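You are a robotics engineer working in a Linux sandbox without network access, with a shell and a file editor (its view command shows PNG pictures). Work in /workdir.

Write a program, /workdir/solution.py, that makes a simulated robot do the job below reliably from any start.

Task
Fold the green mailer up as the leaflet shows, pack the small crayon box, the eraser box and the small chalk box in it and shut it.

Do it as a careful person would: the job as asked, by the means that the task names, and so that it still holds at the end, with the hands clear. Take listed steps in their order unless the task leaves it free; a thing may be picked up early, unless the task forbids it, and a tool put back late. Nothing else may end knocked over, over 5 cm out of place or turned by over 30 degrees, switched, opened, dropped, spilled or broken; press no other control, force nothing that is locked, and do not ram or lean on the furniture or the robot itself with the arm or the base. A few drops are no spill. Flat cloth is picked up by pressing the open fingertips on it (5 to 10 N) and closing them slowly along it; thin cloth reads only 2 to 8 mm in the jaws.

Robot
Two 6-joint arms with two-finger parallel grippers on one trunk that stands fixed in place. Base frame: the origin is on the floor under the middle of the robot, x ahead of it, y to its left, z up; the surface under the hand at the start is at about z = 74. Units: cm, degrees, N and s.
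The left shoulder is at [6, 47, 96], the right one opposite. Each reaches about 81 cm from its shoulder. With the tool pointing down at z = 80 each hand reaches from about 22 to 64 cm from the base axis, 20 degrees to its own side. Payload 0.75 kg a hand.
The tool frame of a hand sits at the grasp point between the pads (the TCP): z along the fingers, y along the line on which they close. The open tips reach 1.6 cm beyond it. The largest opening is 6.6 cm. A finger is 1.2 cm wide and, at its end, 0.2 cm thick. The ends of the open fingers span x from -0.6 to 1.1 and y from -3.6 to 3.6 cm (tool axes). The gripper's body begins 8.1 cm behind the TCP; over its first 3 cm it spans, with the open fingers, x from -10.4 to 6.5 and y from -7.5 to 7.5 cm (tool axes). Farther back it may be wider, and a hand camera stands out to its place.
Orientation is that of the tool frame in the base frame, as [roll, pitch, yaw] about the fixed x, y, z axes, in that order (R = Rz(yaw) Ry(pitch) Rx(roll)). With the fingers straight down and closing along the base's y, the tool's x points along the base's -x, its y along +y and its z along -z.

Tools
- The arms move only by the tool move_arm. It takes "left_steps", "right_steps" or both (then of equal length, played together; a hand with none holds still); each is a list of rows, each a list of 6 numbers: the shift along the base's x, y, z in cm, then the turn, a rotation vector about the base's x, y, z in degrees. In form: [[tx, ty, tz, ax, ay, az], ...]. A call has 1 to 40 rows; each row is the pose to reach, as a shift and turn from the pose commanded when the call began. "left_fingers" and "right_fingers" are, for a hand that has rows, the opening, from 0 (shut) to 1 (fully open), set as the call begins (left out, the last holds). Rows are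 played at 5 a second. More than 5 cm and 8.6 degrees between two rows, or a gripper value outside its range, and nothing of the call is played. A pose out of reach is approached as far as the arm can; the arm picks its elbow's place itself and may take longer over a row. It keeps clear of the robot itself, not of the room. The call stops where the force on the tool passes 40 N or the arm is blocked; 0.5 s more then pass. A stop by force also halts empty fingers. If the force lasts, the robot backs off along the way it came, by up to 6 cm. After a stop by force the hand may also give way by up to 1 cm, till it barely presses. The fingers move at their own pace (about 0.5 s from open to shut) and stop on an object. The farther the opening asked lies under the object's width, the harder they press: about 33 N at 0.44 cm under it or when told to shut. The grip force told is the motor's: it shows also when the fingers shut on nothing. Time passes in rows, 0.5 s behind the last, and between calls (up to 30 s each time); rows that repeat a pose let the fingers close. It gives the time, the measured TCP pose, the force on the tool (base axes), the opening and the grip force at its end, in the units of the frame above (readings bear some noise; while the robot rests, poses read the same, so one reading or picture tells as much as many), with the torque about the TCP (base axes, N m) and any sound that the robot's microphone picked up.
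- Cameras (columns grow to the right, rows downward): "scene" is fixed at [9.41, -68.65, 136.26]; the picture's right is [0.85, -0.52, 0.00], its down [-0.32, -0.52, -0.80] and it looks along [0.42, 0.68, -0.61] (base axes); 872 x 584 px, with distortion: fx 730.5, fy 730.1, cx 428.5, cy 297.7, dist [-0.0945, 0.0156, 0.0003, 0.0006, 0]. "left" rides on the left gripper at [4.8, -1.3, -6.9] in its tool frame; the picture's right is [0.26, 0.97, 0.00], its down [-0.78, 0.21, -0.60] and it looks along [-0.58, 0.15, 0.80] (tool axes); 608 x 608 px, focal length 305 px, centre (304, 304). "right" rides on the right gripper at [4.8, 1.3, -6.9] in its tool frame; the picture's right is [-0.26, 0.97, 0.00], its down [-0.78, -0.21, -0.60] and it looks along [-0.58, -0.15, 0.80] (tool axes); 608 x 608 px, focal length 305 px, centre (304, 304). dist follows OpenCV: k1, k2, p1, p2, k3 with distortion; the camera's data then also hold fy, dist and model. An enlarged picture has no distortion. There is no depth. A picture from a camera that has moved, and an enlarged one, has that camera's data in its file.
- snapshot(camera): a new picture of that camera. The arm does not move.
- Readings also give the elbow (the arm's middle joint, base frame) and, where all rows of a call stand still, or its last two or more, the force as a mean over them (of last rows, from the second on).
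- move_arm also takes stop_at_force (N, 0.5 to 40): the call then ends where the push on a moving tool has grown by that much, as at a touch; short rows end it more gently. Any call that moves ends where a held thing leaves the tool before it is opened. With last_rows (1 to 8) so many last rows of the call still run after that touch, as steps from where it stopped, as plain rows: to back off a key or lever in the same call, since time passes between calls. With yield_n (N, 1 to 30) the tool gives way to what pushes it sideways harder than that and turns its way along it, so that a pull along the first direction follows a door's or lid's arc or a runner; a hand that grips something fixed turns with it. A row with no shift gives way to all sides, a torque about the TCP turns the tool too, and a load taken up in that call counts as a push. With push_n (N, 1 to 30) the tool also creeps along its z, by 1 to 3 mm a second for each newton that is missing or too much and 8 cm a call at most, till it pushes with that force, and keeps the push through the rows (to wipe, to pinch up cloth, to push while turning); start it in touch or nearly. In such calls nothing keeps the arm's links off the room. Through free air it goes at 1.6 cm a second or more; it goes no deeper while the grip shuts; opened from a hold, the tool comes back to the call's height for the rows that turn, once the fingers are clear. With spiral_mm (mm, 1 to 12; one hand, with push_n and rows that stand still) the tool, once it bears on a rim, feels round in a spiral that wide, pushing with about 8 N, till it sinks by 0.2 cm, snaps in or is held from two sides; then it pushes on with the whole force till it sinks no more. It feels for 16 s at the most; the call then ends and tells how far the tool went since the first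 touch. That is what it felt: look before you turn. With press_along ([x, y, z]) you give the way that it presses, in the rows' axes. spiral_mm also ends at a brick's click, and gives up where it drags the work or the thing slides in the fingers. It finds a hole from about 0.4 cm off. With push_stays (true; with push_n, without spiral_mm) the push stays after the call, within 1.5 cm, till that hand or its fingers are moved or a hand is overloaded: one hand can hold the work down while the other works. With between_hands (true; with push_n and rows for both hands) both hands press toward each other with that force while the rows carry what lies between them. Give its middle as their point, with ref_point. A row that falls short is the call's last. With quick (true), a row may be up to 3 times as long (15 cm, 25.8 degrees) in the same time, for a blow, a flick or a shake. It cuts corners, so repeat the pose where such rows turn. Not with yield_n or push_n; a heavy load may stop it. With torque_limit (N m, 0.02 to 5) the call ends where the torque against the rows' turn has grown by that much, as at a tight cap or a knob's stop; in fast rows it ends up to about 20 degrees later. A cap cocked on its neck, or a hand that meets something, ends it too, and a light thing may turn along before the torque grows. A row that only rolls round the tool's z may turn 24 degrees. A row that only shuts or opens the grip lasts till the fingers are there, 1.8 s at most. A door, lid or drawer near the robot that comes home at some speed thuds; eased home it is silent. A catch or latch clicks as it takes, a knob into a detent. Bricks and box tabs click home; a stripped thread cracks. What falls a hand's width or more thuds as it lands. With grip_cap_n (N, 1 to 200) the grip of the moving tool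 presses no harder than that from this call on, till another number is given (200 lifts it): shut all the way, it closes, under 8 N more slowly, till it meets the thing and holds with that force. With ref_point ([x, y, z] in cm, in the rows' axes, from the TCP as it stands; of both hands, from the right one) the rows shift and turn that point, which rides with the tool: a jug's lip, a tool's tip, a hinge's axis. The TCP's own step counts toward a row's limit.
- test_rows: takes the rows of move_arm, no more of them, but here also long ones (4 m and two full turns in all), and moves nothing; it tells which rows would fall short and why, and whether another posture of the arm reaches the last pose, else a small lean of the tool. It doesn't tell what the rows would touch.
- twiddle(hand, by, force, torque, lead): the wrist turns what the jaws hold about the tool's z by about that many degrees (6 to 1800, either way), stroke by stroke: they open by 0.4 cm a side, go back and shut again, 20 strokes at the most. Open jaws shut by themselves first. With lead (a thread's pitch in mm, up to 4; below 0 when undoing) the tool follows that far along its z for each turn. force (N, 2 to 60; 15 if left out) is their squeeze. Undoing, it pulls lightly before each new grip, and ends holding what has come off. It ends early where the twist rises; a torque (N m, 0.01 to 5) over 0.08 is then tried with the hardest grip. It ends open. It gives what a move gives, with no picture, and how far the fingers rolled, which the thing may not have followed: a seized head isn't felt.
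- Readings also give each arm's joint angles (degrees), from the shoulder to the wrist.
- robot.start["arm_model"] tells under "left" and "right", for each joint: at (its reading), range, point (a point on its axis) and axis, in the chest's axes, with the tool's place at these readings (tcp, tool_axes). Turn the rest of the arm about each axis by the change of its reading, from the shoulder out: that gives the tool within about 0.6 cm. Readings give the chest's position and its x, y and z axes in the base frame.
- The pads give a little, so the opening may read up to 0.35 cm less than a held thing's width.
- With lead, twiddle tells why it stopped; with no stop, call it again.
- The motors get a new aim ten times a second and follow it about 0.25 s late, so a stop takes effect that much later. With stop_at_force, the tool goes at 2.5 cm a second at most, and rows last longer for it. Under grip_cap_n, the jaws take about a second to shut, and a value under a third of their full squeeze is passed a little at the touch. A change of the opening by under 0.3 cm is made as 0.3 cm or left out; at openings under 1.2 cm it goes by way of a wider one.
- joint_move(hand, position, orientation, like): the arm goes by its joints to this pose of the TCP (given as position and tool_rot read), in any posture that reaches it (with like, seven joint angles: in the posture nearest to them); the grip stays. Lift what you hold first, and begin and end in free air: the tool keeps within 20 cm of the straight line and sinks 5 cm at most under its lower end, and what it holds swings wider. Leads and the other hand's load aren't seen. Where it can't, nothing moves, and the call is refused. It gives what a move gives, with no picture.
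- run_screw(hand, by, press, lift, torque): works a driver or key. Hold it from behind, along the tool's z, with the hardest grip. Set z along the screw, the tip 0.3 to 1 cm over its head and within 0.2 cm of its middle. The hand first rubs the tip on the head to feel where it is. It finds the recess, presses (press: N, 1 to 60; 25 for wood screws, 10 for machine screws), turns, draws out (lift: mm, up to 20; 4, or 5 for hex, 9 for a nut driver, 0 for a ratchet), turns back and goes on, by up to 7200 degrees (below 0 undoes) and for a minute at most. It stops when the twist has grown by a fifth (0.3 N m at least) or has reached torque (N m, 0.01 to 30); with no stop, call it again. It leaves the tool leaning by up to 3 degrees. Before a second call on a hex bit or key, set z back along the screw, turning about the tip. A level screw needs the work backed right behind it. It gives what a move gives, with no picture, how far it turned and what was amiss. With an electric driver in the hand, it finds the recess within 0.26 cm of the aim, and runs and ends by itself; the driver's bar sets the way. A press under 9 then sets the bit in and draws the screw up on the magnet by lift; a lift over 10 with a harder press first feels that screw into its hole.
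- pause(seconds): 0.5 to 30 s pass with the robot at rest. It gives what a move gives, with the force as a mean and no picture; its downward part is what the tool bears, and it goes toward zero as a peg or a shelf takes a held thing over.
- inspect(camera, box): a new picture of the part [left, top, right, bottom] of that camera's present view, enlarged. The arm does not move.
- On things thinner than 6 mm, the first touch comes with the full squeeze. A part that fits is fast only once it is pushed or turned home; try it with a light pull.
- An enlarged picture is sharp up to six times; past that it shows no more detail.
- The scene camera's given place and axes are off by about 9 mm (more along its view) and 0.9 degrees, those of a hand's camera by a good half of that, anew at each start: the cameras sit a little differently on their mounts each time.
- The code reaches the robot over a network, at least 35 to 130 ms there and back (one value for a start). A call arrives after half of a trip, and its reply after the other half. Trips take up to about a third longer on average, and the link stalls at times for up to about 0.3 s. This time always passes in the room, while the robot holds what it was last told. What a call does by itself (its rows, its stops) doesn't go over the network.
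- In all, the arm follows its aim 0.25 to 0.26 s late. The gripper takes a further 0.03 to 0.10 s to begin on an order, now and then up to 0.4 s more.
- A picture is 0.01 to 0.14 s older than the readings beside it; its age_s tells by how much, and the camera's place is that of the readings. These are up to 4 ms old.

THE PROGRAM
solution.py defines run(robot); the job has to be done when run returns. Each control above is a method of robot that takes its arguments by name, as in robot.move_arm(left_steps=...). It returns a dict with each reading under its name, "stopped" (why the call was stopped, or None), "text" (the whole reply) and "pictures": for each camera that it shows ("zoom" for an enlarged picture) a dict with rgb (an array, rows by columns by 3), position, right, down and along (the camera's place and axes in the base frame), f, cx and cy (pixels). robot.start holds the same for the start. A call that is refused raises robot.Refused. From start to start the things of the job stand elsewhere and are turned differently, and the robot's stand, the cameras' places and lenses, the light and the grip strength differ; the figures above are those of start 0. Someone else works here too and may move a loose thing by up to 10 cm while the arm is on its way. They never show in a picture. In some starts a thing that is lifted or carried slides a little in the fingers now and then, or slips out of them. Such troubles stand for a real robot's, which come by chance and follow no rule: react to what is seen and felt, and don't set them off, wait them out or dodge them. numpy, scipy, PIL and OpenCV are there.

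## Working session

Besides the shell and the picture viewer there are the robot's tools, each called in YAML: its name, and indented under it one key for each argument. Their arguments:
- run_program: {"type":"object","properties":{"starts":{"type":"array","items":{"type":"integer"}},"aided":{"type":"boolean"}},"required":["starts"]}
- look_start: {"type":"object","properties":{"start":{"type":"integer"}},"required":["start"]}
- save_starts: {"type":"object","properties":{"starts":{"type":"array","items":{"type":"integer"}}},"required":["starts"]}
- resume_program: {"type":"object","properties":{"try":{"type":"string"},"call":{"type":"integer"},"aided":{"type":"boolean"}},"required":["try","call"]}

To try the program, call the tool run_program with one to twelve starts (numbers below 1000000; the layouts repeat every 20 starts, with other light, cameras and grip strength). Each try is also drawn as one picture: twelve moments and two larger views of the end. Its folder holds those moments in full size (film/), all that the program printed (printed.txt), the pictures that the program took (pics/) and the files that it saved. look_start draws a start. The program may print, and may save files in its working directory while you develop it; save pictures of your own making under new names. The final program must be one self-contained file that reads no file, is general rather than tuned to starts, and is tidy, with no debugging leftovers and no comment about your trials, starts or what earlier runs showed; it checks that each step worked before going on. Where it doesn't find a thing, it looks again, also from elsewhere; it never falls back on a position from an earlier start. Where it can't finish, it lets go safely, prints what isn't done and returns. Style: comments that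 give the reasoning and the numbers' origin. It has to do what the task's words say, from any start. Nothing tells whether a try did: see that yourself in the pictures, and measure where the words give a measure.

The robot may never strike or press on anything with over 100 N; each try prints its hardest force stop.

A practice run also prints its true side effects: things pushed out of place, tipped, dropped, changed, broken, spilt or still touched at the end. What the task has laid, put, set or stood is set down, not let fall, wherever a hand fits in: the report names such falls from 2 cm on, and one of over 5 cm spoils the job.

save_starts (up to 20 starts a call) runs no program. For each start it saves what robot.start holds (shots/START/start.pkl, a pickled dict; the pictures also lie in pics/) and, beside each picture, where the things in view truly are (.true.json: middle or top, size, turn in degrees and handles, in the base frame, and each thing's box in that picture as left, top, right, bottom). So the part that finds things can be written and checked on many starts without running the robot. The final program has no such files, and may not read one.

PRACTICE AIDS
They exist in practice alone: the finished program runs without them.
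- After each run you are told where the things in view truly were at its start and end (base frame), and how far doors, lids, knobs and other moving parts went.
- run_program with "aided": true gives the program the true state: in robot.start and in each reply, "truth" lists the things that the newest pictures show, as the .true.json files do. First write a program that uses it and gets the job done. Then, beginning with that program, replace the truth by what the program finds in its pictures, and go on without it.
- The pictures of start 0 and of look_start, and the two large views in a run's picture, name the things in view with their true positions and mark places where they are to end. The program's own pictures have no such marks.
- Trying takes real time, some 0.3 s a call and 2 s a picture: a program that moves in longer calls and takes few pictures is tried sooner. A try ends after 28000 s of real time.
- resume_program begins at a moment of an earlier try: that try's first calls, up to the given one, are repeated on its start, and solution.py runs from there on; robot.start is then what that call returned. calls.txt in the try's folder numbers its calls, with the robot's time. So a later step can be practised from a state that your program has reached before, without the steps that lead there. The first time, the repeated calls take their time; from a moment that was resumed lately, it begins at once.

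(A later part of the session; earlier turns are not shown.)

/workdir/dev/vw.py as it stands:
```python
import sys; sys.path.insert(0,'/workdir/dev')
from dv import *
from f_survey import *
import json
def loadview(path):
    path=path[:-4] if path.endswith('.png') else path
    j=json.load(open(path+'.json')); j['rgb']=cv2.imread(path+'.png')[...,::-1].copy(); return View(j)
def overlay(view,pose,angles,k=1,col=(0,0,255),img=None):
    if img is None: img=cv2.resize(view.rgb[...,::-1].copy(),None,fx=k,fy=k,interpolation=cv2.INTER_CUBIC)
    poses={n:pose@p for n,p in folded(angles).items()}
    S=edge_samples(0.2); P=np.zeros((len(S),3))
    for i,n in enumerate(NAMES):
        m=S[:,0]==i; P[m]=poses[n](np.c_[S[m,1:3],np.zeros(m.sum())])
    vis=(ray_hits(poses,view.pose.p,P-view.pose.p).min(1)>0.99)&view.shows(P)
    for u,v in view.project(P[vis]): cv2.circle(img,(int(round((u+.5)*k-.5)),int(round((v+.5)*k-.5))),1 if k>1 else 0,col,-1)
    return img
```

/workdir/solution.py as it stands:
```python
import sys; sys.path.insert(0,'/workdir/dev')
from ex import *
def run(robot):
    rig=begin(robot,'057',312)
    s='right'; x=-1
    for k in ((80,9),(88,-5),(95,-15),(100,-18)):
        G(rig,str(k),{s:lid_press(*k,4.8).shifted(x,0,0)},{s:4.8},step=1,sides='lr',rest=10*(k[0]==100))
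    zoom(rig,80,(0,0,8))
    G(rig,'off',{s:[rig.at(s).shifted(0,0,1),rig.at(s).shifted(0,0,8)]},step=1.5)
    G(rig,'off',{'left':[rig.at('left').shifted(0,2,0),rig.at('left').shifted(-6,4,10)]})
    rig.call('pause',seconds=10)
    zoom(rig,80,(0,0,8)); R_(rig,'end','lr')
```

```bash
cd /workdir/runs; for r in 027 028 030 032; do echo "=== $r"; cat $r*/solution.py; done; for r in 028 030 032; do ../dev/lg 200 $r; done
```

```text
=== 027
import sys; sys.path.insert(0,'/workdir/dev')
from ex import *
def run(robot):
    rig=begin(robot,'025',61)
    A=lambda: ang('front wall'); G=lambda: f'a={A()} g={Dev.last["right_gripper_force"]} w={rig.hands["right"].opening}'
    inner=vec(4,-10.84-0.3+6.6,CARD/2)
    def pinch(t,w,dep):
        return finger_at(inner,rx(2-t)@CAM_RIGHT,w,(0,1,0)).shifted(0,0,-dep)
    dep=1.1
    rig.go({'right':pinch(0,6.6,-0.6)},free=True)
    rig.go({'right':pinch(0,6.6,dep)},step=1)
    rig.go({'right':pinch(0,6.25,dep)},fingers={'right':0},grip_cap_n=10,rest=5); rep(rig,'shut '+G(),['right'])
    w=rig.hands['right'].opening
    for t in (10,20,30,40):
        rig.go({'right':pinch(t,w,dep)}); rep(rig,f'{t} '+G(),['right'])
    zoom(rig)
    rig.call('pause',seconds=15); log(G())
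    rig.go({'right':pinch(18,w,dep)}); log(G())
    rig.go({'right':pinch(18,6.6,dep)},fingers={'right':6.6},rest=2); rep(rig,'open '+G(),['right'])
    for k in range(2):
        a=A()
        rig.go({'right':pinch(5,6.6,dep)}); rep(rig,'back '+G(),['right'])
        w=5.69*cos(a-3)+0.6-0.6*sin(a-3)
        rig.go({'right':pinch(5,w,dep)},fingers={'right':0},grip_cap_n=8,rest=5); rep(rig,f'shut {w:.2f} '+G(),['right'])
        w=rig.hands['right'].opening
        for t in (20,35,50):
            rig.go({'right':pinch(t,w,dep)}); rep(rig,f'{t} '+G(),['right']); w=rig.hands['right'].opening
        zoom(rig)
        if w<2: break
        rig.call('pause',seconds=15); log(G())
        rig.go({'right':pinch(20,w,dep)}); log(G())
        rig.go({'right':pinch(20,6.6,dep)},fingers={'right':6.6},rest=2); rep(rig,'open '+G(),['right'])
=== 028
import sys; sys.path.insert(0,'/workdir/dev')
from ex import *
def run(robot):
    rig=begin(robot,'027',85)
    inner=vec(4,-5.0,CARD/2)
    def pinch(t,w,dep):
        return finger_at(inner,rx(2-t)@CAM_RIGHT,w,(0,1,0)).shifted(0,0,-dep)
    def fork(a,r=2.8): return swung('front',a)@Pose((4,-5.15-r,0),rx(90)@CAM_RIGHT)
    rig.go({'right':pinch(35,0.3,1.0)},fingers={'right':0},rest=4); R_(rig,'shut')
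    rig.go({'right':pinch(5,0.3,0.8)}); R_(rig,'up')
    rig.go({'right':fork(80,0.3)},fingers={'right':1.6},rest=2); R_(rig,'loose')
    rig.go({'right':fork(80)},free=True)
    rig.go({'right':fork(80)},fingers={'right':0},grip_cap_n=200,rest=3); R_(rig,'grip')
    for hold,top in ((5,142),(30,142),(10,150)):
        rig.go({'right':fork(top)}); R_(rig,f'{top}')
        rig.call('pause',seconds=hold); R_(rig,'held')
        rig.go({'right':fork(105)}); R_(rig,'105')
        rig.go({'right':[fork(105),fork(80)]},fingers={'right':2.5},step=1.5); R_(rig,'open')
        rig.call('pause',seconds=20); R_(rig,'later')
        if top<150: rig.go({'right':fork(80)},fingers={'right':0},rest=3)
    rig.go({'right':fork(85,12)},free=True)
    rig.go({'right':Pose((12.3,3,9),CAM_FRONT)},fingers={'right':6.0},free=True)
    tangs(rig); rig.look(['right'],{'front':10},doubt=(1,3)); R_(rig,'look')
=== 030
import sys; sys.path.insert(0,'/workdir/dev')
from ex import *
def run(robot):
    rig=begin(robot,'028',110)
    inner=vec(8.4,7.6,CARD/2)
    def pinch(t,w,dep):
        return finger_at(inner,ry(2-t)@CAM_FRONT,w,(-1,0,0)).shifted(0,0,-dep)
    dep=1.1
    rig.go({'right':pinch(0,5.8,-0.8)},free=True)
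    rig.go({'right':pinch(0,5.8,dep)},step=1); R_(rig,'down')
    rig.go({'right':pinch(0,5.3,dep)},fingers={'right':0},grip_cap_n=8,rest=5); R_(rig,'shut')
    for t in (8,16,24,32,40,48):
        w=rig.hands['right'].opening
        rig.go({'right':pinch(t,w,dep)}); R_(rig,f'{t}')
    rig.call('snapshot',camera='right')
    rig.call('pause',seconds=5); R_(rig,'held')
    rig.go({'right':pinch(30,w,dep)}); R_(rig,'30')
    rig.go({'right':pinch(30,w+0.8,dep)},fingers={'right':w+0.8},rest=2); R_(rig,'open')
    rig.go({'right':[pinch(30,w+0.8,-1.5),Pose((12,7.6,8),CAM_FRONT)]},free=True)
    tangs(rig); rig.look(['right'],{'earBR':10})
    def earfork(a,e,psi=25,x=11.2,r=2.8):
        P=folded({'back':a,'earBR':e})['earBR']
        u=vec(cos(psi),sin(psi),0); v=vec(sin(psi),-cos(psi),0)
        return P@Pose((x,5.15+r,0),attitude(-u,v))
    F=earfork(0,55)
    n=folded({'earBR':55})['earBR'].R[:,2]
    over=F.shifted(-0.8*n)
    rig.go({'right':(over@Pose((0,0,-5)))},fingers={'right':3.6},free=True); R_(rig,'pre')
    rig.go({'right':over},step=1.5,free=True); R_(rig,'at'); rig.call('snapshot',camera='right')
    rig.go({'right':F},fingers={'right':0},grip_cap_n=200,rest=4); R_(rig,'grip'); rig.call('snapshot',camera='right')
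    for a,e in ((15,45),(30,35),(50,20),(70,5),(90,0),(105,-10)):
        rig.go({'right':earfork(a,e)}); R_(rig,f'{a} {e}'); log(rig.hands['right'].joints)
    zoom(rig,at=(4,0,4))
    rig.call('pause',seconds=5); R_(rig,'held')
=== 032
import sys; sys.path.insert(0,'/workdir/dev')
from ex import *
def earfork(a,e,psi=25,x=11.2,r=2.8,f=1):
    P=folded({'back':a,'earBR':e})['earBR']
    u=vec(cos(psi),sin(psi),0); v=vec(sin(psi),-cos(psi),0)
    return P@Pose((x,5.15+r,0),attitude(-u,f*v))
def run(robot):
    rig=begin(robot,'031',140)
    sync(rig); a=rig.angles['back']=55
    G=lambda a,e: earfork(a,e,47,11.3,3.0,-1)
    pre=G(a,0)@Pose((0,0,-5))
    assert rig.go({'right':rig.via('right',(20,6,10),pre)},free=True); rig.look(['right'],{'back':8,'earBR':10}); R_(rig,'look')
    assert rig.go({'right':G(a,0)},step=2,free=True)
    rig.go({'right':G(a,0)},fingers={'right':0},rest=3); R_(rig,'grip')
    assert rig.go({'right':[G(90,0),G(120,-10),G(142,-22)]}); R_(rig,'over'); zoom(rig)
    rig.call('pause',seconds=6); R_(rig,'held')
    rig.go({'right':[G(120,-10),G(100,0)]})
    rig.go({'right':[G(100,0),G(83,0),G(83,0)@Pose((0,0,-6))]},fingers={'right':3},step=2,free=True); R_(rig,'out')
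    rig.angles['back']=82; sync(rig)
    H=Pose((-14,0,CARD/2),ry(-20)@CAM_RIGHT)
    rig.go({'left':H.shifted(-1,0,8)},fingers={'left':6.6},free=True); rig.look(['left'],{'back':8,'front':8})
    rig.go({'left':H.shifted(0,0,1)},free=True)
    rig.go({'left':H.shifted(0,0,-1.0)},step=1); R_(rig,'hold','l')
    sync(rig)
    lean=ry(40)@CAM_RIGHT
    def push(name,e,yaw):
        s=1 if 'B' in name else -1
        P=folded({**rig.angles,name:e})[name]
        return Pose(P((12.3,s*8.3,-0.5)),rz(yaw)@lean)
    p=push('earBR',-35,0)
    assert rig.go({'right':rig.via('right',(20,4,11),p.shifted(5,0,3))+[p]},fingers={'right':0},free=True); R_(rig,'pre')
    assert rig.go({'right':[push('earBR',e,y) for e,y in ((0,0),(30,0),(60,-10),(90,-25),(115,-35),(138,-45))]},step=1.5); R_(rig,'pushed','lr'); zoom(rig)
    rig.call('pause',seconds=4)
    rig.go({'right':[push('earBR',e,y) for e,y in ((110,-35),(85,-25),(55,-10))]},step=1.5,free=True); R_(rig,'back','lr')
    p=push('earFR',-35,0)
    rig.go({'right':[rig.at('right').shifted(2,0,5),p.shifted(0,0,5),p]},free=True)
    rig.go({'right':[push('earFR',e,y) for e,y in ((0,0),(30,0),(60,-5),(90,-10),(115,-15),(138,-15))]},step=1.5); R_(rig,'pushed','lr')
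    rig.call('pause',seconds=4)
    rig.go({'right':[push('earFR',e,y) for e,y in ((110,-15),(85,-10),(55,-5))]},step=1.5,free=True); R_(rig,'back','lr')
    rig.go({'right':rig.via('right',(19,-2,12),Pose((18.5,-1.5,9),CAM_BACK))},fingers={'right':6.6},free=True)
    log(rig.hands['right'].joints); tangs(rig); rig.look(['right'],{'earBR':10,'earFR':10}); zoom(rig); R_(rig,'end')
028_start2
[86] shut r e[-0.5 0.2 0.9] t1 F[2 -4 14] w0.32 g8 (37.4, -14.7, 74.1, -88.0, 0) front=116
[87] up r e[-0.5 0.2 0.6] t1 F[-2 1 7] w0.27 g6 (37.4, -14.7, 74.1, -88.0, 0) front=91
[88] loose r e[-0.1 -0 -0.1] t0 F[-3 3 -2] w1.57 g0 (37.8, -14.9, 74.2, -87.0, 0) front=63
[90] grip r e[-0.1 -0 0.3] t0 F[-2 1 -1] w0.18 g34 (37.4, -15.0, 74.2, -88.0, 0) front=80
[91] 142 r e[-0.2 0.2 0.3] t1 F[3 -5 5] w0.2 g33 (37.4, -15.0, 74.1, -88.0, 0) front=138 earFL=-4 earFR=-4
[92] held r e[-0.2 0.3 0.3] t1 F[2 -4 5] w0.2 g33 (37.4, -15.0, 74.1, -88.0, 0) front=139 earFL=-7 earFR=-7
[93] 105 r e[-0.1 0.2 0.3] t1 F[-3 4 3] w0.18 g33 (37.4, -15.0, 74.1, -88.0, 0) front=105
[94] open r e[-0.1 0.1 0.1] t0 F[-2 3 -2] w2.48 g0 (37.8, -15.0, 74.2, -87.0, 0) front=81
[95] later r e[-0 -0 0.1] t0 F[-2 2 -1] w2.48 g0 (37.8, -15.0, 74.2, -87.0, 0) front=81
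[97] 142 r e[-0.1 0.1 0.3] t1 F[3 -6 4] w0.2 g33 (37.3, -15.0, 74.2, -87.0, 0) front=139 earFL=-4 earFR=-4
[98] held r e[-0.1 0.2 0.2] t1 F[1 -4 4] w0.2 g33 (37.4, -15.0, 74.2, -87.0, 0) front=140 earFL=-7 earFR=-7
[99] 105 r e[-0.1 0.2 0.2] t1 F[-2 4 0] w0.18 g33 (37.4, -15.0, 74.1, -88.0, 0) front=105
[100] open r e[-0 0.1 -0] t0 F[-3 4 -2] w2.48 g0 (37.6, -15.0, 74.1, -87.0, 0) front=83
[101] later r e[-0 -0 0.1] t0 F[-2 2 -2] w2.48 g0 (37.6, -15.0, 74.1, -87.0, 0) front=83
[103] 150 r e[-0.2 0 0.5] t1 F[4 -8 9] w0.27 g33 (37.5, -14.9, 74.2, -87.0, 1) front=142 earFL=-9 earFR=-9
[104] held r e[-0.2 0.2 0.4] t1 F[3 -6 8] w0.22 g33 (37.5, -14.9, 74.3, -88.0, 1) front=144 earFL=-17 earFR=-17
[105] 105 r e[-0 0.1 0.1] t1 F[-2 4 -1] w0.18 g33 (37.4, -15.0, 74.2, -88.0, 0) front=105 earFL=-5 earFR=-5
[106] open r e[0 0.1 -0] t0 F[-3 3 -1] w2.48 g0 (37.5, -15.0, 74.1, -88.0, 0) front=86 earFL=-5 earFR=-5
[107] later r e[0 -0.1 0] t0 F[-2 2 -2] w2.48 g0 (37.5, -15.0, 74.1, -88.0, 0) front=86 earFL=-5 earFR=-5
[110] look 139 163 moved [-0.15 0.17] 0.32 to [37.83 -15.14] -87.66 {'front': (86, (10.0))}
[110] look r e[0 0 0] t0 F[0 -2 1] w5.98 g0 (37.5, -15.0, 74.1, -88.0, 0) front=86 earFL=-5 earFR=-5
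030_start2
[112] down r e[-0.2 0.3 0.9] t1 F[3 -5 13] w5.96 g0 (37.6, -14.9, 74.2, -88.0, 0) earFL=-5 earFR=-5
[113] shut r e[-0.2 0.4 0.9] t1 F[5 -7 15] w5.44 g10 (37.7, -14.9, 74.2, -88.0, 0) earFL=-5 earFR=-5
[114] 8 r e[-0.3 0.4 0.9] t1 F[4 -7 14] w5.4 g8 (37.7, -14.9, 74.2, -88.0, 0) earFL=-5 earFR=-5 earBR=10
[115] 16 r e[-0.2 0.4 0.9] t1 F[4 -7 14] w5.35 g6 (37.7, -14.8, 74.2, -88.0, 0) earFL=-5 earFR=-5 earBR=19
[116] 24 r e[0 0.5 0.9] t1 F[4 -6 12] w4.41 g9 (37.7, -14.6, 74.2, -87.0, 0) earFL=-5 earFR=-5 earBR=24
[117] 32 r e[0.4 0.6 1.1] t1 F[6 -8 14] w4.39 g10 (37.8, -14.5, 74.2, -87.0, 0) earFL=-5 earFR=-5 earBR=32
[118] 40 r e[0.3 0.6 1.1] t1 F[8 -7 16] w4.39 g9 (37.8, -14.5, 74.2, -87.0, 0) earFL=-5 earFR=-5 earBR=40
[119] 48 r e[0.3 0.6 1.2] t1 F[7 -6 13] w4.37 g8 (37.8, -14.5, 74.2, -87.0, 0) earFL=-5 earFR=-5 earBR=48
[121] held r e[0.3 0.6 1.2] t1 F[7 -6 14] w4.37 g8 (37.9, -14.5, 74.2, -88.0, 0) earFL=-5 earFR=-5 earBR=48
[122] 30 r e[0.3 0.6 1.1] t1 F[0 2 8] w4.37 g8 (37.9, -14.4, 74.2, -88.0, 0) earFL=-5 earFR=-5 earBR=30
[123] open r e[0 0.7 1] t1 F[-2 3 7] w5.09 g0 (37.9, -14.2, 74.2, -88.0, 0) earFL=-5 earFR=-5 earBR=25
[125] look 112 150 moved [-0.71 0.4] -0.37 to [38.2 -14.41] -88.03 {'earBR': (25, (1.1))}
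[126] pre r e[0 0 0] t0 F[1 -6 0] w3.67 g0 (37.8, -14.2, 74.2, -88.0, 0) earFL=-5 earBR=25
[127] at r e[0 0 0] t0 F[1 1 2] w3.67 g0 (37.8, -14.2, 74.2, -88.0, 0) earFL=-5 earFR=-5 earBR=25
[129] grip r e[-0.2 0.1 0.5] t1 F[-0 3 2] w0.2 g33 (37.8, -13.6, 74.2, -88.0, 0) earFL=-5 earFR=-5 earBR=54
[131] 15 45 r e[-0.1 0.1 0.3] t0 F[-1 5 1] w0.2 g34 (37.9, -13.6, 74.1, -89.0, 0) back=13 earFL=-5 earFR=-5 earBR=44
[131] [10.22 44.71 88.48 48.58 68.29 -33.74]
[132] 30 35 r e[-0.1 0.1 0.2] t1 F[-2 4 1] w0.2 g33 (37.8, -13.5, 74.1, -88.0, 0) back=27 earFL=-5 earFR=-5 earBR=34
[132] [7.69 41.44 98.95 61.02 61.92 -60.84]
[133] 50 20 r e[-0.1 0.1 0.2] t0 F[-0 2 3] w0.2 g33 (37.8, -13.6, 74.2, -88.0, 0) back=47 earFL=-5 earFR=-5 earBR=20
[133] [4.46 42.66 104.57 73.54 64.41 -96.57]
[134] 70 5 r e[-0.1 0.2 0.1] t0 F[-1 -3 5] w0.2 g33 (37.5, -13.8, 74.2, -86.0, 0) back=68 earFL=-5 earFR=-5 earBR=7
[134] [2.75 46.03 103.02 75.31 70.99 -123.91]
[135] 90 0 r e[-0 0.2 0.1] t0 F[-1 3 -0] w0.2 g33 (37.5, -13.9, 74.2, -85.0, 0) back=88 earFL=-5 earFR=-5 earBR=3
[135] [2.62 43.51 109.7 80.97 67.76 -150.14]
[136] 105 -10 r e[-0.1 0.2 0.1] t0 F[-0 1 -0] w0.2 g33 (37.4, -13.8, 74.2, -85.0, 0) back=104 earFL=-5 earFR=-5 earBR=-7
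[136] [3.2 42.82 108.93 77.54 67.35 -165.01]
[138] held r e[-0.1 0.2 0.1] t1 F[-0 -1 -0] w0.2 g34 (37.4, -13.8, 74.2, -85.0, 0) back=104 earFL=-5 earFR=-5 earBR=-7
032_start2
[142] look 61 265 moved [-0.21 -0.97] -2.52 to [36.52 -14.13] -87.52 {'back': (48, (0.3)), 'earBR': (-1, (1.2))}
[142] look r e[0 0 0] t0 F[1 -6 2] w2.99 g0 (37.2, -13.9, 74.1, -85.0, 0) earFL=-5 earFR=-5 earBR=3
[144] grip r e[-0 -0 -0] t0 F[-0 3 -0] w0.18 g33 (36.4, -13.6, 74.3, -88.0, 1) back=54 earFL=-5 earFR=-5
[145] over r e[-0 0.2 0.3] t1 F[1 1 3] w0.2 g33 (35.8, -13.5, 74.4, -88.0, 3) front=85 back=138 earBL=-3 earFR=-5 earBR=-21
[147] held r e[-0.1 0.1 0.2] t1 F[0 1 3] w0.2 g34 (35.7, -13.6, 74.4, -88.0, 2) front=85 back=138 earBL=-6 earFR=-5 earBR=-21
[149] out r e[0 0 0] t0 F[-0 -0 -3] w2.99 g0 (35.9, -13.6, 74.1, -87.0, 0) earFL=-5 earFR=-5
[151] look 108 135 moved [-0.23 -0] -0.11 to [36.19 -13.72] -87.11 {'back': (80, (0.3)), 'front': (88, (0.4))}
[153] hold l e[0.5 0.2 1] t1 F[-4 -3 15] w6.59 g0 (36.0, -13.9, 74.1, -87.0, 0) earFL=-5
[154] pre r e[0 0 0] t0 F[0 -3 2] w0.0 g26 (36.1, -14.0, 74.2, -87.0, 0) earFL=-5
[155] pushed l e[0.5 0.2 1] t1 F[-4 -2 14] w6.59 g0 | r e[0 -0.1 -0] t0 F[3 -2 2] w0.0 g26 (36.1, -14.0, 74.1, -87.0, 0) back=69 earFL=-5 earFR=-5 earBR=128
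[158] back l e[0.5 0.2 1] t1 F[-4 -2 14] w6.59 g0 | r e[0 0 0] t0 F[-0 -4 1] w0.0 g25 (36.1, -14.0, 74.2, -87.0, 0) earFL=-5 earFR=-5 earBR=74
[160] pushed l e[0.6 0.4 1] t2 F[-2 -2 12] w6.61 g0 | r e[0.1 -0 -0.1] t0 F[-1 2 -2] w0.0 g26 (37.4, -13.7, 74.2, -82.0, 0) front=102 earFL=-5 earFR=5 earBR=74
[162] back l e[0.7 0.4 1] t2 F[-1 -0 11] w6.59 g0 | r e[0 0 0] t0 F[-1 1 2] w0.0 g26 (37.7, -13.7, 74.2, -81.0, 0) front=91 earFL=-5 earFR=6 earBR=74
[163] [25.13 7.61 123.74 2.15 49.36 -157.06]
[164] look 2 106 moved [-0.19 -0] 0.65 to [36.29 -14.06] -86.35 {'earBR': (0, (10.0)), 'earFR': (5, (10.0))}
[165] end r e[0 0 0] t0 F[1 0 2] w6.59 g0 (38.5, -13.4, 74.2, -78.0, 0) front=86 earFL=-5 earFR=5
```

```bash
cd /workdir/runs; for r in 036 043 045 048 050 051 055 057 058; do echo "=== $r"; cat $r*/solution.py; done; cat ../dev/shape.py; cat ../dev/lay.py
```

```text
=== 036
import sys; sys.path.insert(0,'/workdir/dev')
from ex import *
def run(robot):
    rig=begin(robot,'032',151)
    rig.go({'left':Pose(home('left'),rig.at('left').R)},free=True)
    hold(rig,'right'); zoom(rig,80,(-8,-2,3)); R_(rig,'hold')
    fold_ears(rig,'left')
    let_go(rig,'right'); hold(rig,'left'); zoom(rig,80,(8,-2,3)); R_(rig,'hold','l')
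    fold_ears(rig,'right')
    W=3.5
    F=lambda x,z,yaw=-25: side_finger('right',x,z,W,1,6,yaw)
    assert rig.go({'right':rig.via('right',(22,-3,9),F(22.5,1))},fingers={'right':W},free=True); log(rig.hands['right'].joints)
    zoom(rig,100,(12,-2,3)); R_(rig,'pre')
    rig.go({'right':F(22.4,-0.4)},step=1); R_(rig,'down')
    rig.go({'right':F(20.6,-0.4)},step=1); R_(rig,'edge','lr')
    arc=lambda a: F(15.81+4.8*cos(a),4.8*sin(a)-0.3)
    rig.go({'right':[arc(15),arc(30)]},step=1); R_(rig,'a30')
    rig.go({'right':[arc(45),arc(60)]},step=1); R_(rig,'a60')
    rig.go({'right':F(15,5.8,-15)},step=1.5); R_(rig,'15'); zoom(rig,100,(12,-2,3))
    rig.go({'right':F(11.5,7.8,-5)},step=1.5); R_(rig,'11.5')
    rig.go({'right':F(8.5,8.3,0)},step=1.5); R_(rig,'8.5','lr'); zoom(rig,100,(12,-2,3))
    rig.call('pause',seconds=3)
    rig.go({'right':[F(12,8.3,0),F(15.5,8.3,-10),F(16,13,-10),F(24,13,-25)]},step=2,free=True); zoom(rig,100,(12,-2,3)); R_(rig,'out')
=== 043
import sys; sys.path.insert(0,'/workdir/dev')
from ex import *
def run(robot):
    rig=begin(robot,'036',179)
    rig.angles.update(front=84,back=74)
    rig.go({'right':Pose(home('right'),rig.at('right').R)},free=True)
    let_go(rig,'left')
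    hold_lid(rig,'left')
    raise_side(rig,'right')
    roll_side(rig,'right')
=== 045
import sys; sys.path.insert(0,'/workdir/dev')
from ex import *
def run(robot):
    rig=begin(robot,'043',199)
    latch_side(rig,'right')
    leave_lid(rig,'left')
    hold_lid(rig,'right')
    raise_side(rig,'left')
    carry(rig,'right',on_table(37,-10,-90))
    R_(rig,'carried')
    roll_side(rig,'left')
=== 048
import sys; sys.path.insert(0,'/workdir/dev')
from ex import *
def run(robot):
    rig=begin(robot,'045',235)
    rig.box=load('045',234).box
    rig.angles.update(outerL=50,topL=42,innerL=5)
    carry(rig,'right',on_table(37,-10,-90))
    R_(rig,'carried'); log(rig.box.p,rig.box.yaw)
    roll_side(rig,'left')
=== 050
import sys; sys.path.insert(0,'/workdir/dev')
from ex import *
def run(robot):
    rig=begin(robot,'048',251)
    rig.box=load('048',250).box
    s='left'
    def P(z,x=7.4): return sided(s,Pose((x,-1.5,z),ry(50)@CAM_FRONT))
    G(rig,'pre',{s:rig.via(s,home(s),P(8.5,9))},{s:0},free=True)
    G(rig,'above',{s:P(6.3)},step=1,free=True)
    for z in (5.4,4.9,4.4,3.9):
        G(rig,f'z{z}',{s:P(z)},step=0.5,rest=2)
    G(rig,'up',{s:[P(6.5),P(8.5,9)]},step=1,free=True)
    zoom(rig,70,(-9,1,5)); R_(rig,'end','lr')
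=== 051
import sys; sys.path.insert(0,'/workdir/dev')
from ex import *
ITEMS={'eraser':('eraser box',(4.2,6.2,1.6),5.0,18),'chalk':('small chalk box',(3.6,8.4,1.6),-5.3,-18),'crayon':('small crayon box',(5,9,1.7),-0.3,0)}
def lidg(back,lid): return folded({'back':back,'lid':lid})['lid']@Pose((7,14.15,0),attitude((-sin(55),-cos(55),0),(-cos(55),sin(55),0)))
def run(robot):
    rig=begin(robot,'050',259)
    s='left'; h=rig.hands[s]
    rig.angles.update(front=89,back=90,lid=0,topL=90,innerL=90)
    rig.move({s:rig.hands[s].swing(h.aim,Pose((38,18,92),DOWN))},{s:6.6},free=True)
    rig.view('left')
    T={k:tget(v[0]) for k,v in ITEMS.items()}; log(T)
    carry(rig,'right',on_table(34,-9.5,-135)); R_(rig,'carried')
    G(rig,'lean',{'right':[lidg(90,-15).shifted(0,0,-0.5),lidg(90,-15).shifted(0,-0.7,-0.5)]},step=1)
    rig.angles['lid']=-15; rig.box=rig.box@Pose((0,-0.4,0))
    for k,(name,(w,l,t),x,tilt) in ITEMS.items():
        c=T[k]; grip=Pose((0,0.2,0.7),rx(22)@CAM_FRONT)
        cands=[Pose((c['centre'][0]+.3,c['centre'][1]-.3,74.4),rz(c['yaw']+a))@grip for a in (90,-90)]
        P=min(cands,key=lambda p:wrist_distance(s,p))
        rig.move({s:h.swing(h.aim,P.shifted(0,0,9))},{s:6.6},free=True); rig.view(s)
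        rig.move({s:P},step=2,free=True); rig.view(s)
        rig.move({s:P},{s:0},rest=5,grip_cap_n=15); R_(rig,'grip','l')
        rig.move({s:P.shifted(0,0,9)},step=2,free=True); rig.view(s); R_(rig,'up','l'); log(tget(name))
        Q=Pose((x,5.01-0.3-l/2 if k!='eraser' else 0.6,0.14+w/2*sin(abs(tilt))),ry(-tilt))@grip
        front=Pose((-8,-9,10),Q.R)
        G(rig,'over',{s:rig.swing(s,rig.at(s),front)+[Q.shifted(0,-1.0,8)]},free=True)
        rig.look([s],{'front':2,'back':2,'lid':5,'tuck':5})
        G(rig,'down',{s:[Q.shifted(0,0,6.2),Q]},step=1.5); log(tget(name))
        G(rig,'open',{s:Q},{s:w+0.55},rest=3); rig.view(s); log(tget(name))
        G(rig,'out',{s:[Q.shifted(-np.sin(np.radians(tilt))*7,-0.5,7),front]},step=2,free=True); rig.view(s); log(tget(name))
    zoom(rig,80,(0,0,5)); R_(rig,'end','lr')
    for k,v in ITEMS.items():
        c=tget(v[0]); m=tget('green mailer')
        if c and m: log(k,on_table(*m['centre'][:2],m['yaw']).inv()(c['centre']),wrap(c['yaw']-m['yaw']),c['tilt'])
=== 055
import sys; sys.path.insert(0,'/workdir/dev')
from ex import *
def run(robot):
    rig=begin(robot,'050',259)
    rig.angles.update(SHUT,lid=0)
    rig.go({'left':Pose((-22,0,14),rig.at('left').R)},free=True)
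    carry(rig,'right',on_table(34,-10,-102)); R_(rig,'carried')
    release(rig,'right')
    hold_tuck(rig,'right')
    fold_wing(rig,'left')
    hold_tuck(rig,'left')
    release(rig,'right')
    carry(rig,'left',on_table(33,-11,-76)); R_(rig,'carried','l')
    fold_wing(rig,'right')
    hold_tuck(rig,'right')
    release(rig,'left')
    s='left'
    G(rig,'pre',{s:rig.via(s,(-20,6,10),backstop(s,7.5).shifted(-8,0,0))+[backstop(s,7.0)]},{s:0},free=True)
    G(rig,'stop',{s:backstop(s)},step=1,sides='lr')
    s='right'
    for t in ((20,45),(70,90),(108,)):
        G(rig,'roll',{s:[tuck_grip(s,0,t).shifted(0,0,-0.3) for t in t]},step=2,rest=20*(len(t)==1),sides='lr')
    zoom(rig,80,(0,2,10))
    G(rig,'unroll',{s:[tuck_grip(s,0,t) for t in (90,70)]},step=2)
    release(rig,s,2.0)
    zoom(rig,80,(0,2,10)); R_(rig,'end','lr')
=== 057
import sys; sys.path.insert(0,'/workdir/dev')
from ex import *
def run(robot):
    rig=begin(robot,'056',308)
    s='right'
    t0=rig.angles['tuck']; x=-1
    c=lambda *a: cage(*a).shifted(x,0,0)
    G(rig,'a',{s:[c(*k) for k in ((0,t0+10,-12),(0,90,-12),(5,105,-12),(18,110,-6),(33,111,4),(48,111,16),(62,110,28))]},step=1,sides='lr')
    for k in ((72,24),(80,9),(88,-5),(95,-15),(100,-18)):
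        G(rig,str(k),{s:lid_press(*k).shifted(x,0,0)},step=1,sides='lr',rest=10*(k[0]==100))
        if k[0] in (72,80,95): zoom(rig,80,(0,0,8))
    G(rig,'off',{s:[rig.at(s).shifted(0,0,1),rig.at(s).shifted(0,0,8)]},step=1.5,free=True)
    G(rig,'off',{'left':[rig.at('left').shifted(0,2,0),rig.at('left').shifted(-6,4,10)]},free=True)
    rig.call('pause',seconds=10)
    zoom(rig,80,(0,0,8)); R_(rig,'end','lr')
=== 058
import sys; sys.path.insert(0,'/workdir/dev')
from ex import *
def run(robot):
    rig=begin(robot,'057',312)
    s='right'; x=-1
    for k in ((80,9),(88,-5),(95,-15),(100,-18)):
        G(rig,str(k),{s:lid_press(*k,4.8).shifted(x,0,0)},{s:4.8},step=1,sides='lr',rest=10*(k[0]==100))
    zoom(rig,80,(0,0,8))
    G(rig,'off',{s:[rig.at(s).shifted(0,0,1),rig.at(s).shifted(0,0,8)]},step=1.5)
    G(rig,'off',{'left':[rig.at('left').shifted(0,2,0),rig.at('left').shifted(-6,4,10)]})
    rig.call('pause',seconds=10)
    zoom(rig,80,(0,0,8)); R_(rig,'end','lr')
"""dev: box model of the gripper (tip frame), clearances and drawings"""
from vw import *
from scipy.spatial import cKDTree
def hexa(x0,y0,z0,x1,y1,z1):
    return np.array([(x,y,z0) for x,y in ((x0[0],y0[0]),(x0[1],y0[0]),(x0[1],y0[1]),(x0[0],y0[1]))]+[(x,y,z1) for x,y in ((x1[0],y1[0]),(x1[1],y1[0]),(x1[1],y1[1]),(x1[0],y1[1]))],float)
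def box(x,y,z): return hexa(x,y,z[0],x,y,z[1])
def parts(w,side='right'):
    P={}; c=1.3 if side=='right' else -1.3
    for s in (-1,1):
        P[f'f{s:+d}']=hexa((-.5,.5),(s*w/2,s*(w/2+.15)),0,(-3.2,2.2),(s*(w/2+.75),s*(w/2+3.1)),-7)
        P[f'c{s:+d}']=box((-2.6,2.0),(s*(w/2+.75),s*(w/2+3.3)),(-7,-9.3))
    P['rail']=box((-2.8,2.0),(-7.5,7.5),(-9.3,-11.8))
    P['cam']=box((2,6.1),(c-1.1,c+1.1),(-9.6,-11.7))
    P['motor']=box((-4,1.5),(-2.5,2.5),(-11.8,-15.5))
    P['d405']=np.array([(x,y,z) for y in (-2.2,2.2) for x,z in ((-7.2,-15.9),(-11.9,-13.9),(-11,-11.6),(-4,-13.8))])
    P['wrist']=box((-3.5,2),(-3,3),(-15.5,-23))
    return P
ED=[(0,1),(1,2),(2,3),(3,0),(4,5),(5,6),(6,7),(7,4),(0,4),(1,5),(2,6),(3,7)]
FA=[(0,1,2,3),(4,5,6,7),(0,1,5,4),(1,2,6,5),(2,3,7,6),(3,0,4,7)]
_c={}
def cloud(w,side):
    k=(round(w,1),side)
    if k not in _c:
        out={}
        for n,V in parts(w,side).items():
            pts=[]
            for a,b,c,d in FA:
                nu=int(max(np.linalg.norm(V[b]-V[a]),np.linalg.norm(V[c]-V[d]))/0.35)+2; nv=int(max(np.linalg.norm(V[d]-V[a]),np.linalg.norm(V[c]-V[b]))/0.35)+2
                u,v=[g.ravel()[:,None] for g in np.meshgrid(np.linspace(0,1,nu),np.linspace(0,1,nv))]
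                pts.append((1-v)*((1-u)*V[a]+u*V[b])+v*((1-u)*V[d]+u*V[c]))
            out[n]=np.vstack(pts)
        _c[k]=out
    return _c[k]
def pdist(name,pose,P):
    q=pose.inv()(P); o=PANELS[name]['outline']; d=np.full(len(q),1e3)
    for a,b in zip(o,np.roll(o,-1,0)):
        t=np.clip((q[:,:2]-a)@(b-a)/((b-a)@(b-a)),0,1); d=np.minimum(d,np.linalg.norm(q[:,:2]-a-t[:,None]*(b-a),axis=1))
    d[within(o,q[:,:2])]=0
    return np.hypot(d,q[:,2])-CARD/2
def clear(hands,angles,B=None,under=1.0,skip_tip=1.2):
    """hands: {side:(pose in mailer frame, opening)} -> text of near pairs"""
    poses=folded(angles); out=[]; C={}
    for side,(T,w) in hands.items():
        C[side]={n:T(p[p[:,2]<-skip_tip]) for n,p in cloud(w,side).items()}
        for n,P in C[side].items():
            for name in NAMES:
                if np.abs(poses[name].R[2,2]-1)<1e-3 and abs(poses[name].p[2])<1e-3: continue
                q=poses[name].inv()(P); o=PANELS[name]['outline']
                m=(np.abs(q[:,2])<under+.2)&np.all(q[:,:2]>o.min(0)-under,1)&np.all(q[:,:2]<o.max(0)+under,1)
                if m.any():
                    d=pdist(name,poses[name],P[m]).min()
                    if d<under: out.append(f'{side[0]}.{n}-{name}:{d:.1f}')
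            if n[0]!='f' and P[:,2].min()<under+0.5: out.append(f'{side[0]}.{n}-table:{P[:,2].min():.1f}')
            if B is not None:
                W=B(P); d=np.hypot(np.maximum(W[:,0]-17,0),np.maximum(W[:,2]-83,0)).min()
                if d<under: out.append(f'{side[0]}.{n}-platform:{d:.1f}')
        if B is not None:
            tool=B@T@NOMINAL_TIP.inv(); q=inverse(side,tool); wd=wrist_distance(side,tool)
            if not (wd<58 and q[1]<65 and 18<q[4]<118 and max(abs(q[3]),abs(q[5]))<160): out.append(f'{side[0]} REACH d{wd:.0f} q{q[1:].round()}')
    if len(C)==2:
        a,b=(np.vstack(list(C[s].values()))[::3] for s in ('left','right'))
        d=cKDTree(a).query(b)[0].min()
        if d<4: out.append(f'hands:{d:.1f}')
    return ' '.join(out)
def draw(hands,angles,eye=(30,-50,30),k=11,size=420,at=(0,0,7)):
    z=unit(-vec(*eye)); x=unit(np.cross(z,(0,0,1)) if abs(z[2])<0.99 else vec(1,0,0)); y=np.cross(z,x); M=np.array([x,y,z])
    pts=[];col=[]
    for n,p in folded(angles).items():
        o=PANELS[n]['outline']; g=np.stack(np.meshgrid(np.arange(o[:,0].min(),o[:,0].max(),.08),np.arange(o[:,1].min(),o[:,1].max(),.08)),-1).reshape(-1,2); g=g[within(o,g)]
        sh=0.55+0.45*abs(p.R[:,2]@unit((.3,-.5,.8))); pts.append(p(np.c_[g,np.zeros(len(g))])); col.append(np.tile(vec(90,200,90)*sh,(len(g),1)))
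        e=np.vstack([a+(b-a)*np.linspace(0,1,150)[:,None] for a,b in zip(o,np.roll(o,-1,0))]); pts.append(p(np.c_[e,np.zeros(len(e))])-0.15*z); col.append(np.zeros((len(e),3)))
    for side,(T,w) in hands.items():
        for n,P in cloud(w,side).items():
            pts.append(T(P)); col.append(np.tile((255,150,80) if side=='left' else (80,120,255),(len(P),1)))
        for n,V in parts(w,side).items():
            e=np.vstack([V[a]+(V[b]-V[a])*np.linspace(0,1,120)[:,None] for a,b in ED]); pts.append(T(e)); col.append(np.tile((120,50,0) if side=='left' else (0,0,140),(len(e),1)))
    P=(np.vstack(pts)-at)@M.T; col=np.vstack(col); o=np.argsort(-P[:,2]); uv=(P[o,:2]*k+size/2).astype(int); ok=np.all((uv>=0)&(uv<size),1)
    im=np.full((size,size,3),255,np.uint8); im[uv[ok,1],uv[ok,0]]=col[o][ok]; return im
def reach(side,B,poses,n=4):
    """min q4, max wrist distance, max |q3|,|q5| along a path"""
    Q=[];D=[]
    for a,b in zip(poses,poses[1:]+poses[-1:]):
        for t in np.arange(n)/n:
            tool=B@a.toward(b,t)@NOMINAL_TIP.inv(); Q.append(inverse(side,tool)); D.append(wrist_distance(side,tool))
    Q=np.array(Q); return f'q4 {Q[:,4].min():.0f}-{Q[:,4].max():.0f} d{max(D):.0f} q3 {abs(Q[:,3]).max():.0f} q5 {abs(Q[:,5]).max():.0f}'
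from vw import *
L={}
for s in range(20):
    T={}
    for f in glob.glob(f'/workdir/shots/{s}/pics/*.true.json'):
        for t in json.load(open(f))['things']: T[t['name']]=t
    e=T['eraser box']; m=T['green mailer']
    L[s]=dict(tray=Pose((*e['centre'][:2],0),rz(e['yaw']-3)),box=on_table(*m['centre'][:2],m['yaw']),T=T)
def tray_pts(s):
    g=np.stack(np.meshgrid(np.linspace(-6.5,6.5,27),np.linspace(-14,14,57)),-1).reshape(-1,2)
    return L[s]['tray'](np.c_[g,np.zeros(len(g))])
if __name__=='__main__':
  for s in range(20):
    P=tray_pts(s); out=[]
    for x0,yaw in ((32,-90),(36,-90),(40,-90),(34,-75),(36,-60),(34,-105)):
        for y0 in np.arange(5,-30,-0.5):
            q=on_table(x0,y0,yaw).inv()(P)
            if not ((np.abs(q[:,1])<5.5)&(np.abs(q[:,0])<22.2)).any() and not ((np.abs(q[:,1])<11.5)&(np.abs(q[:,0])<14.3)).any(): break
        out.append(y0)
    print(s,out)
```

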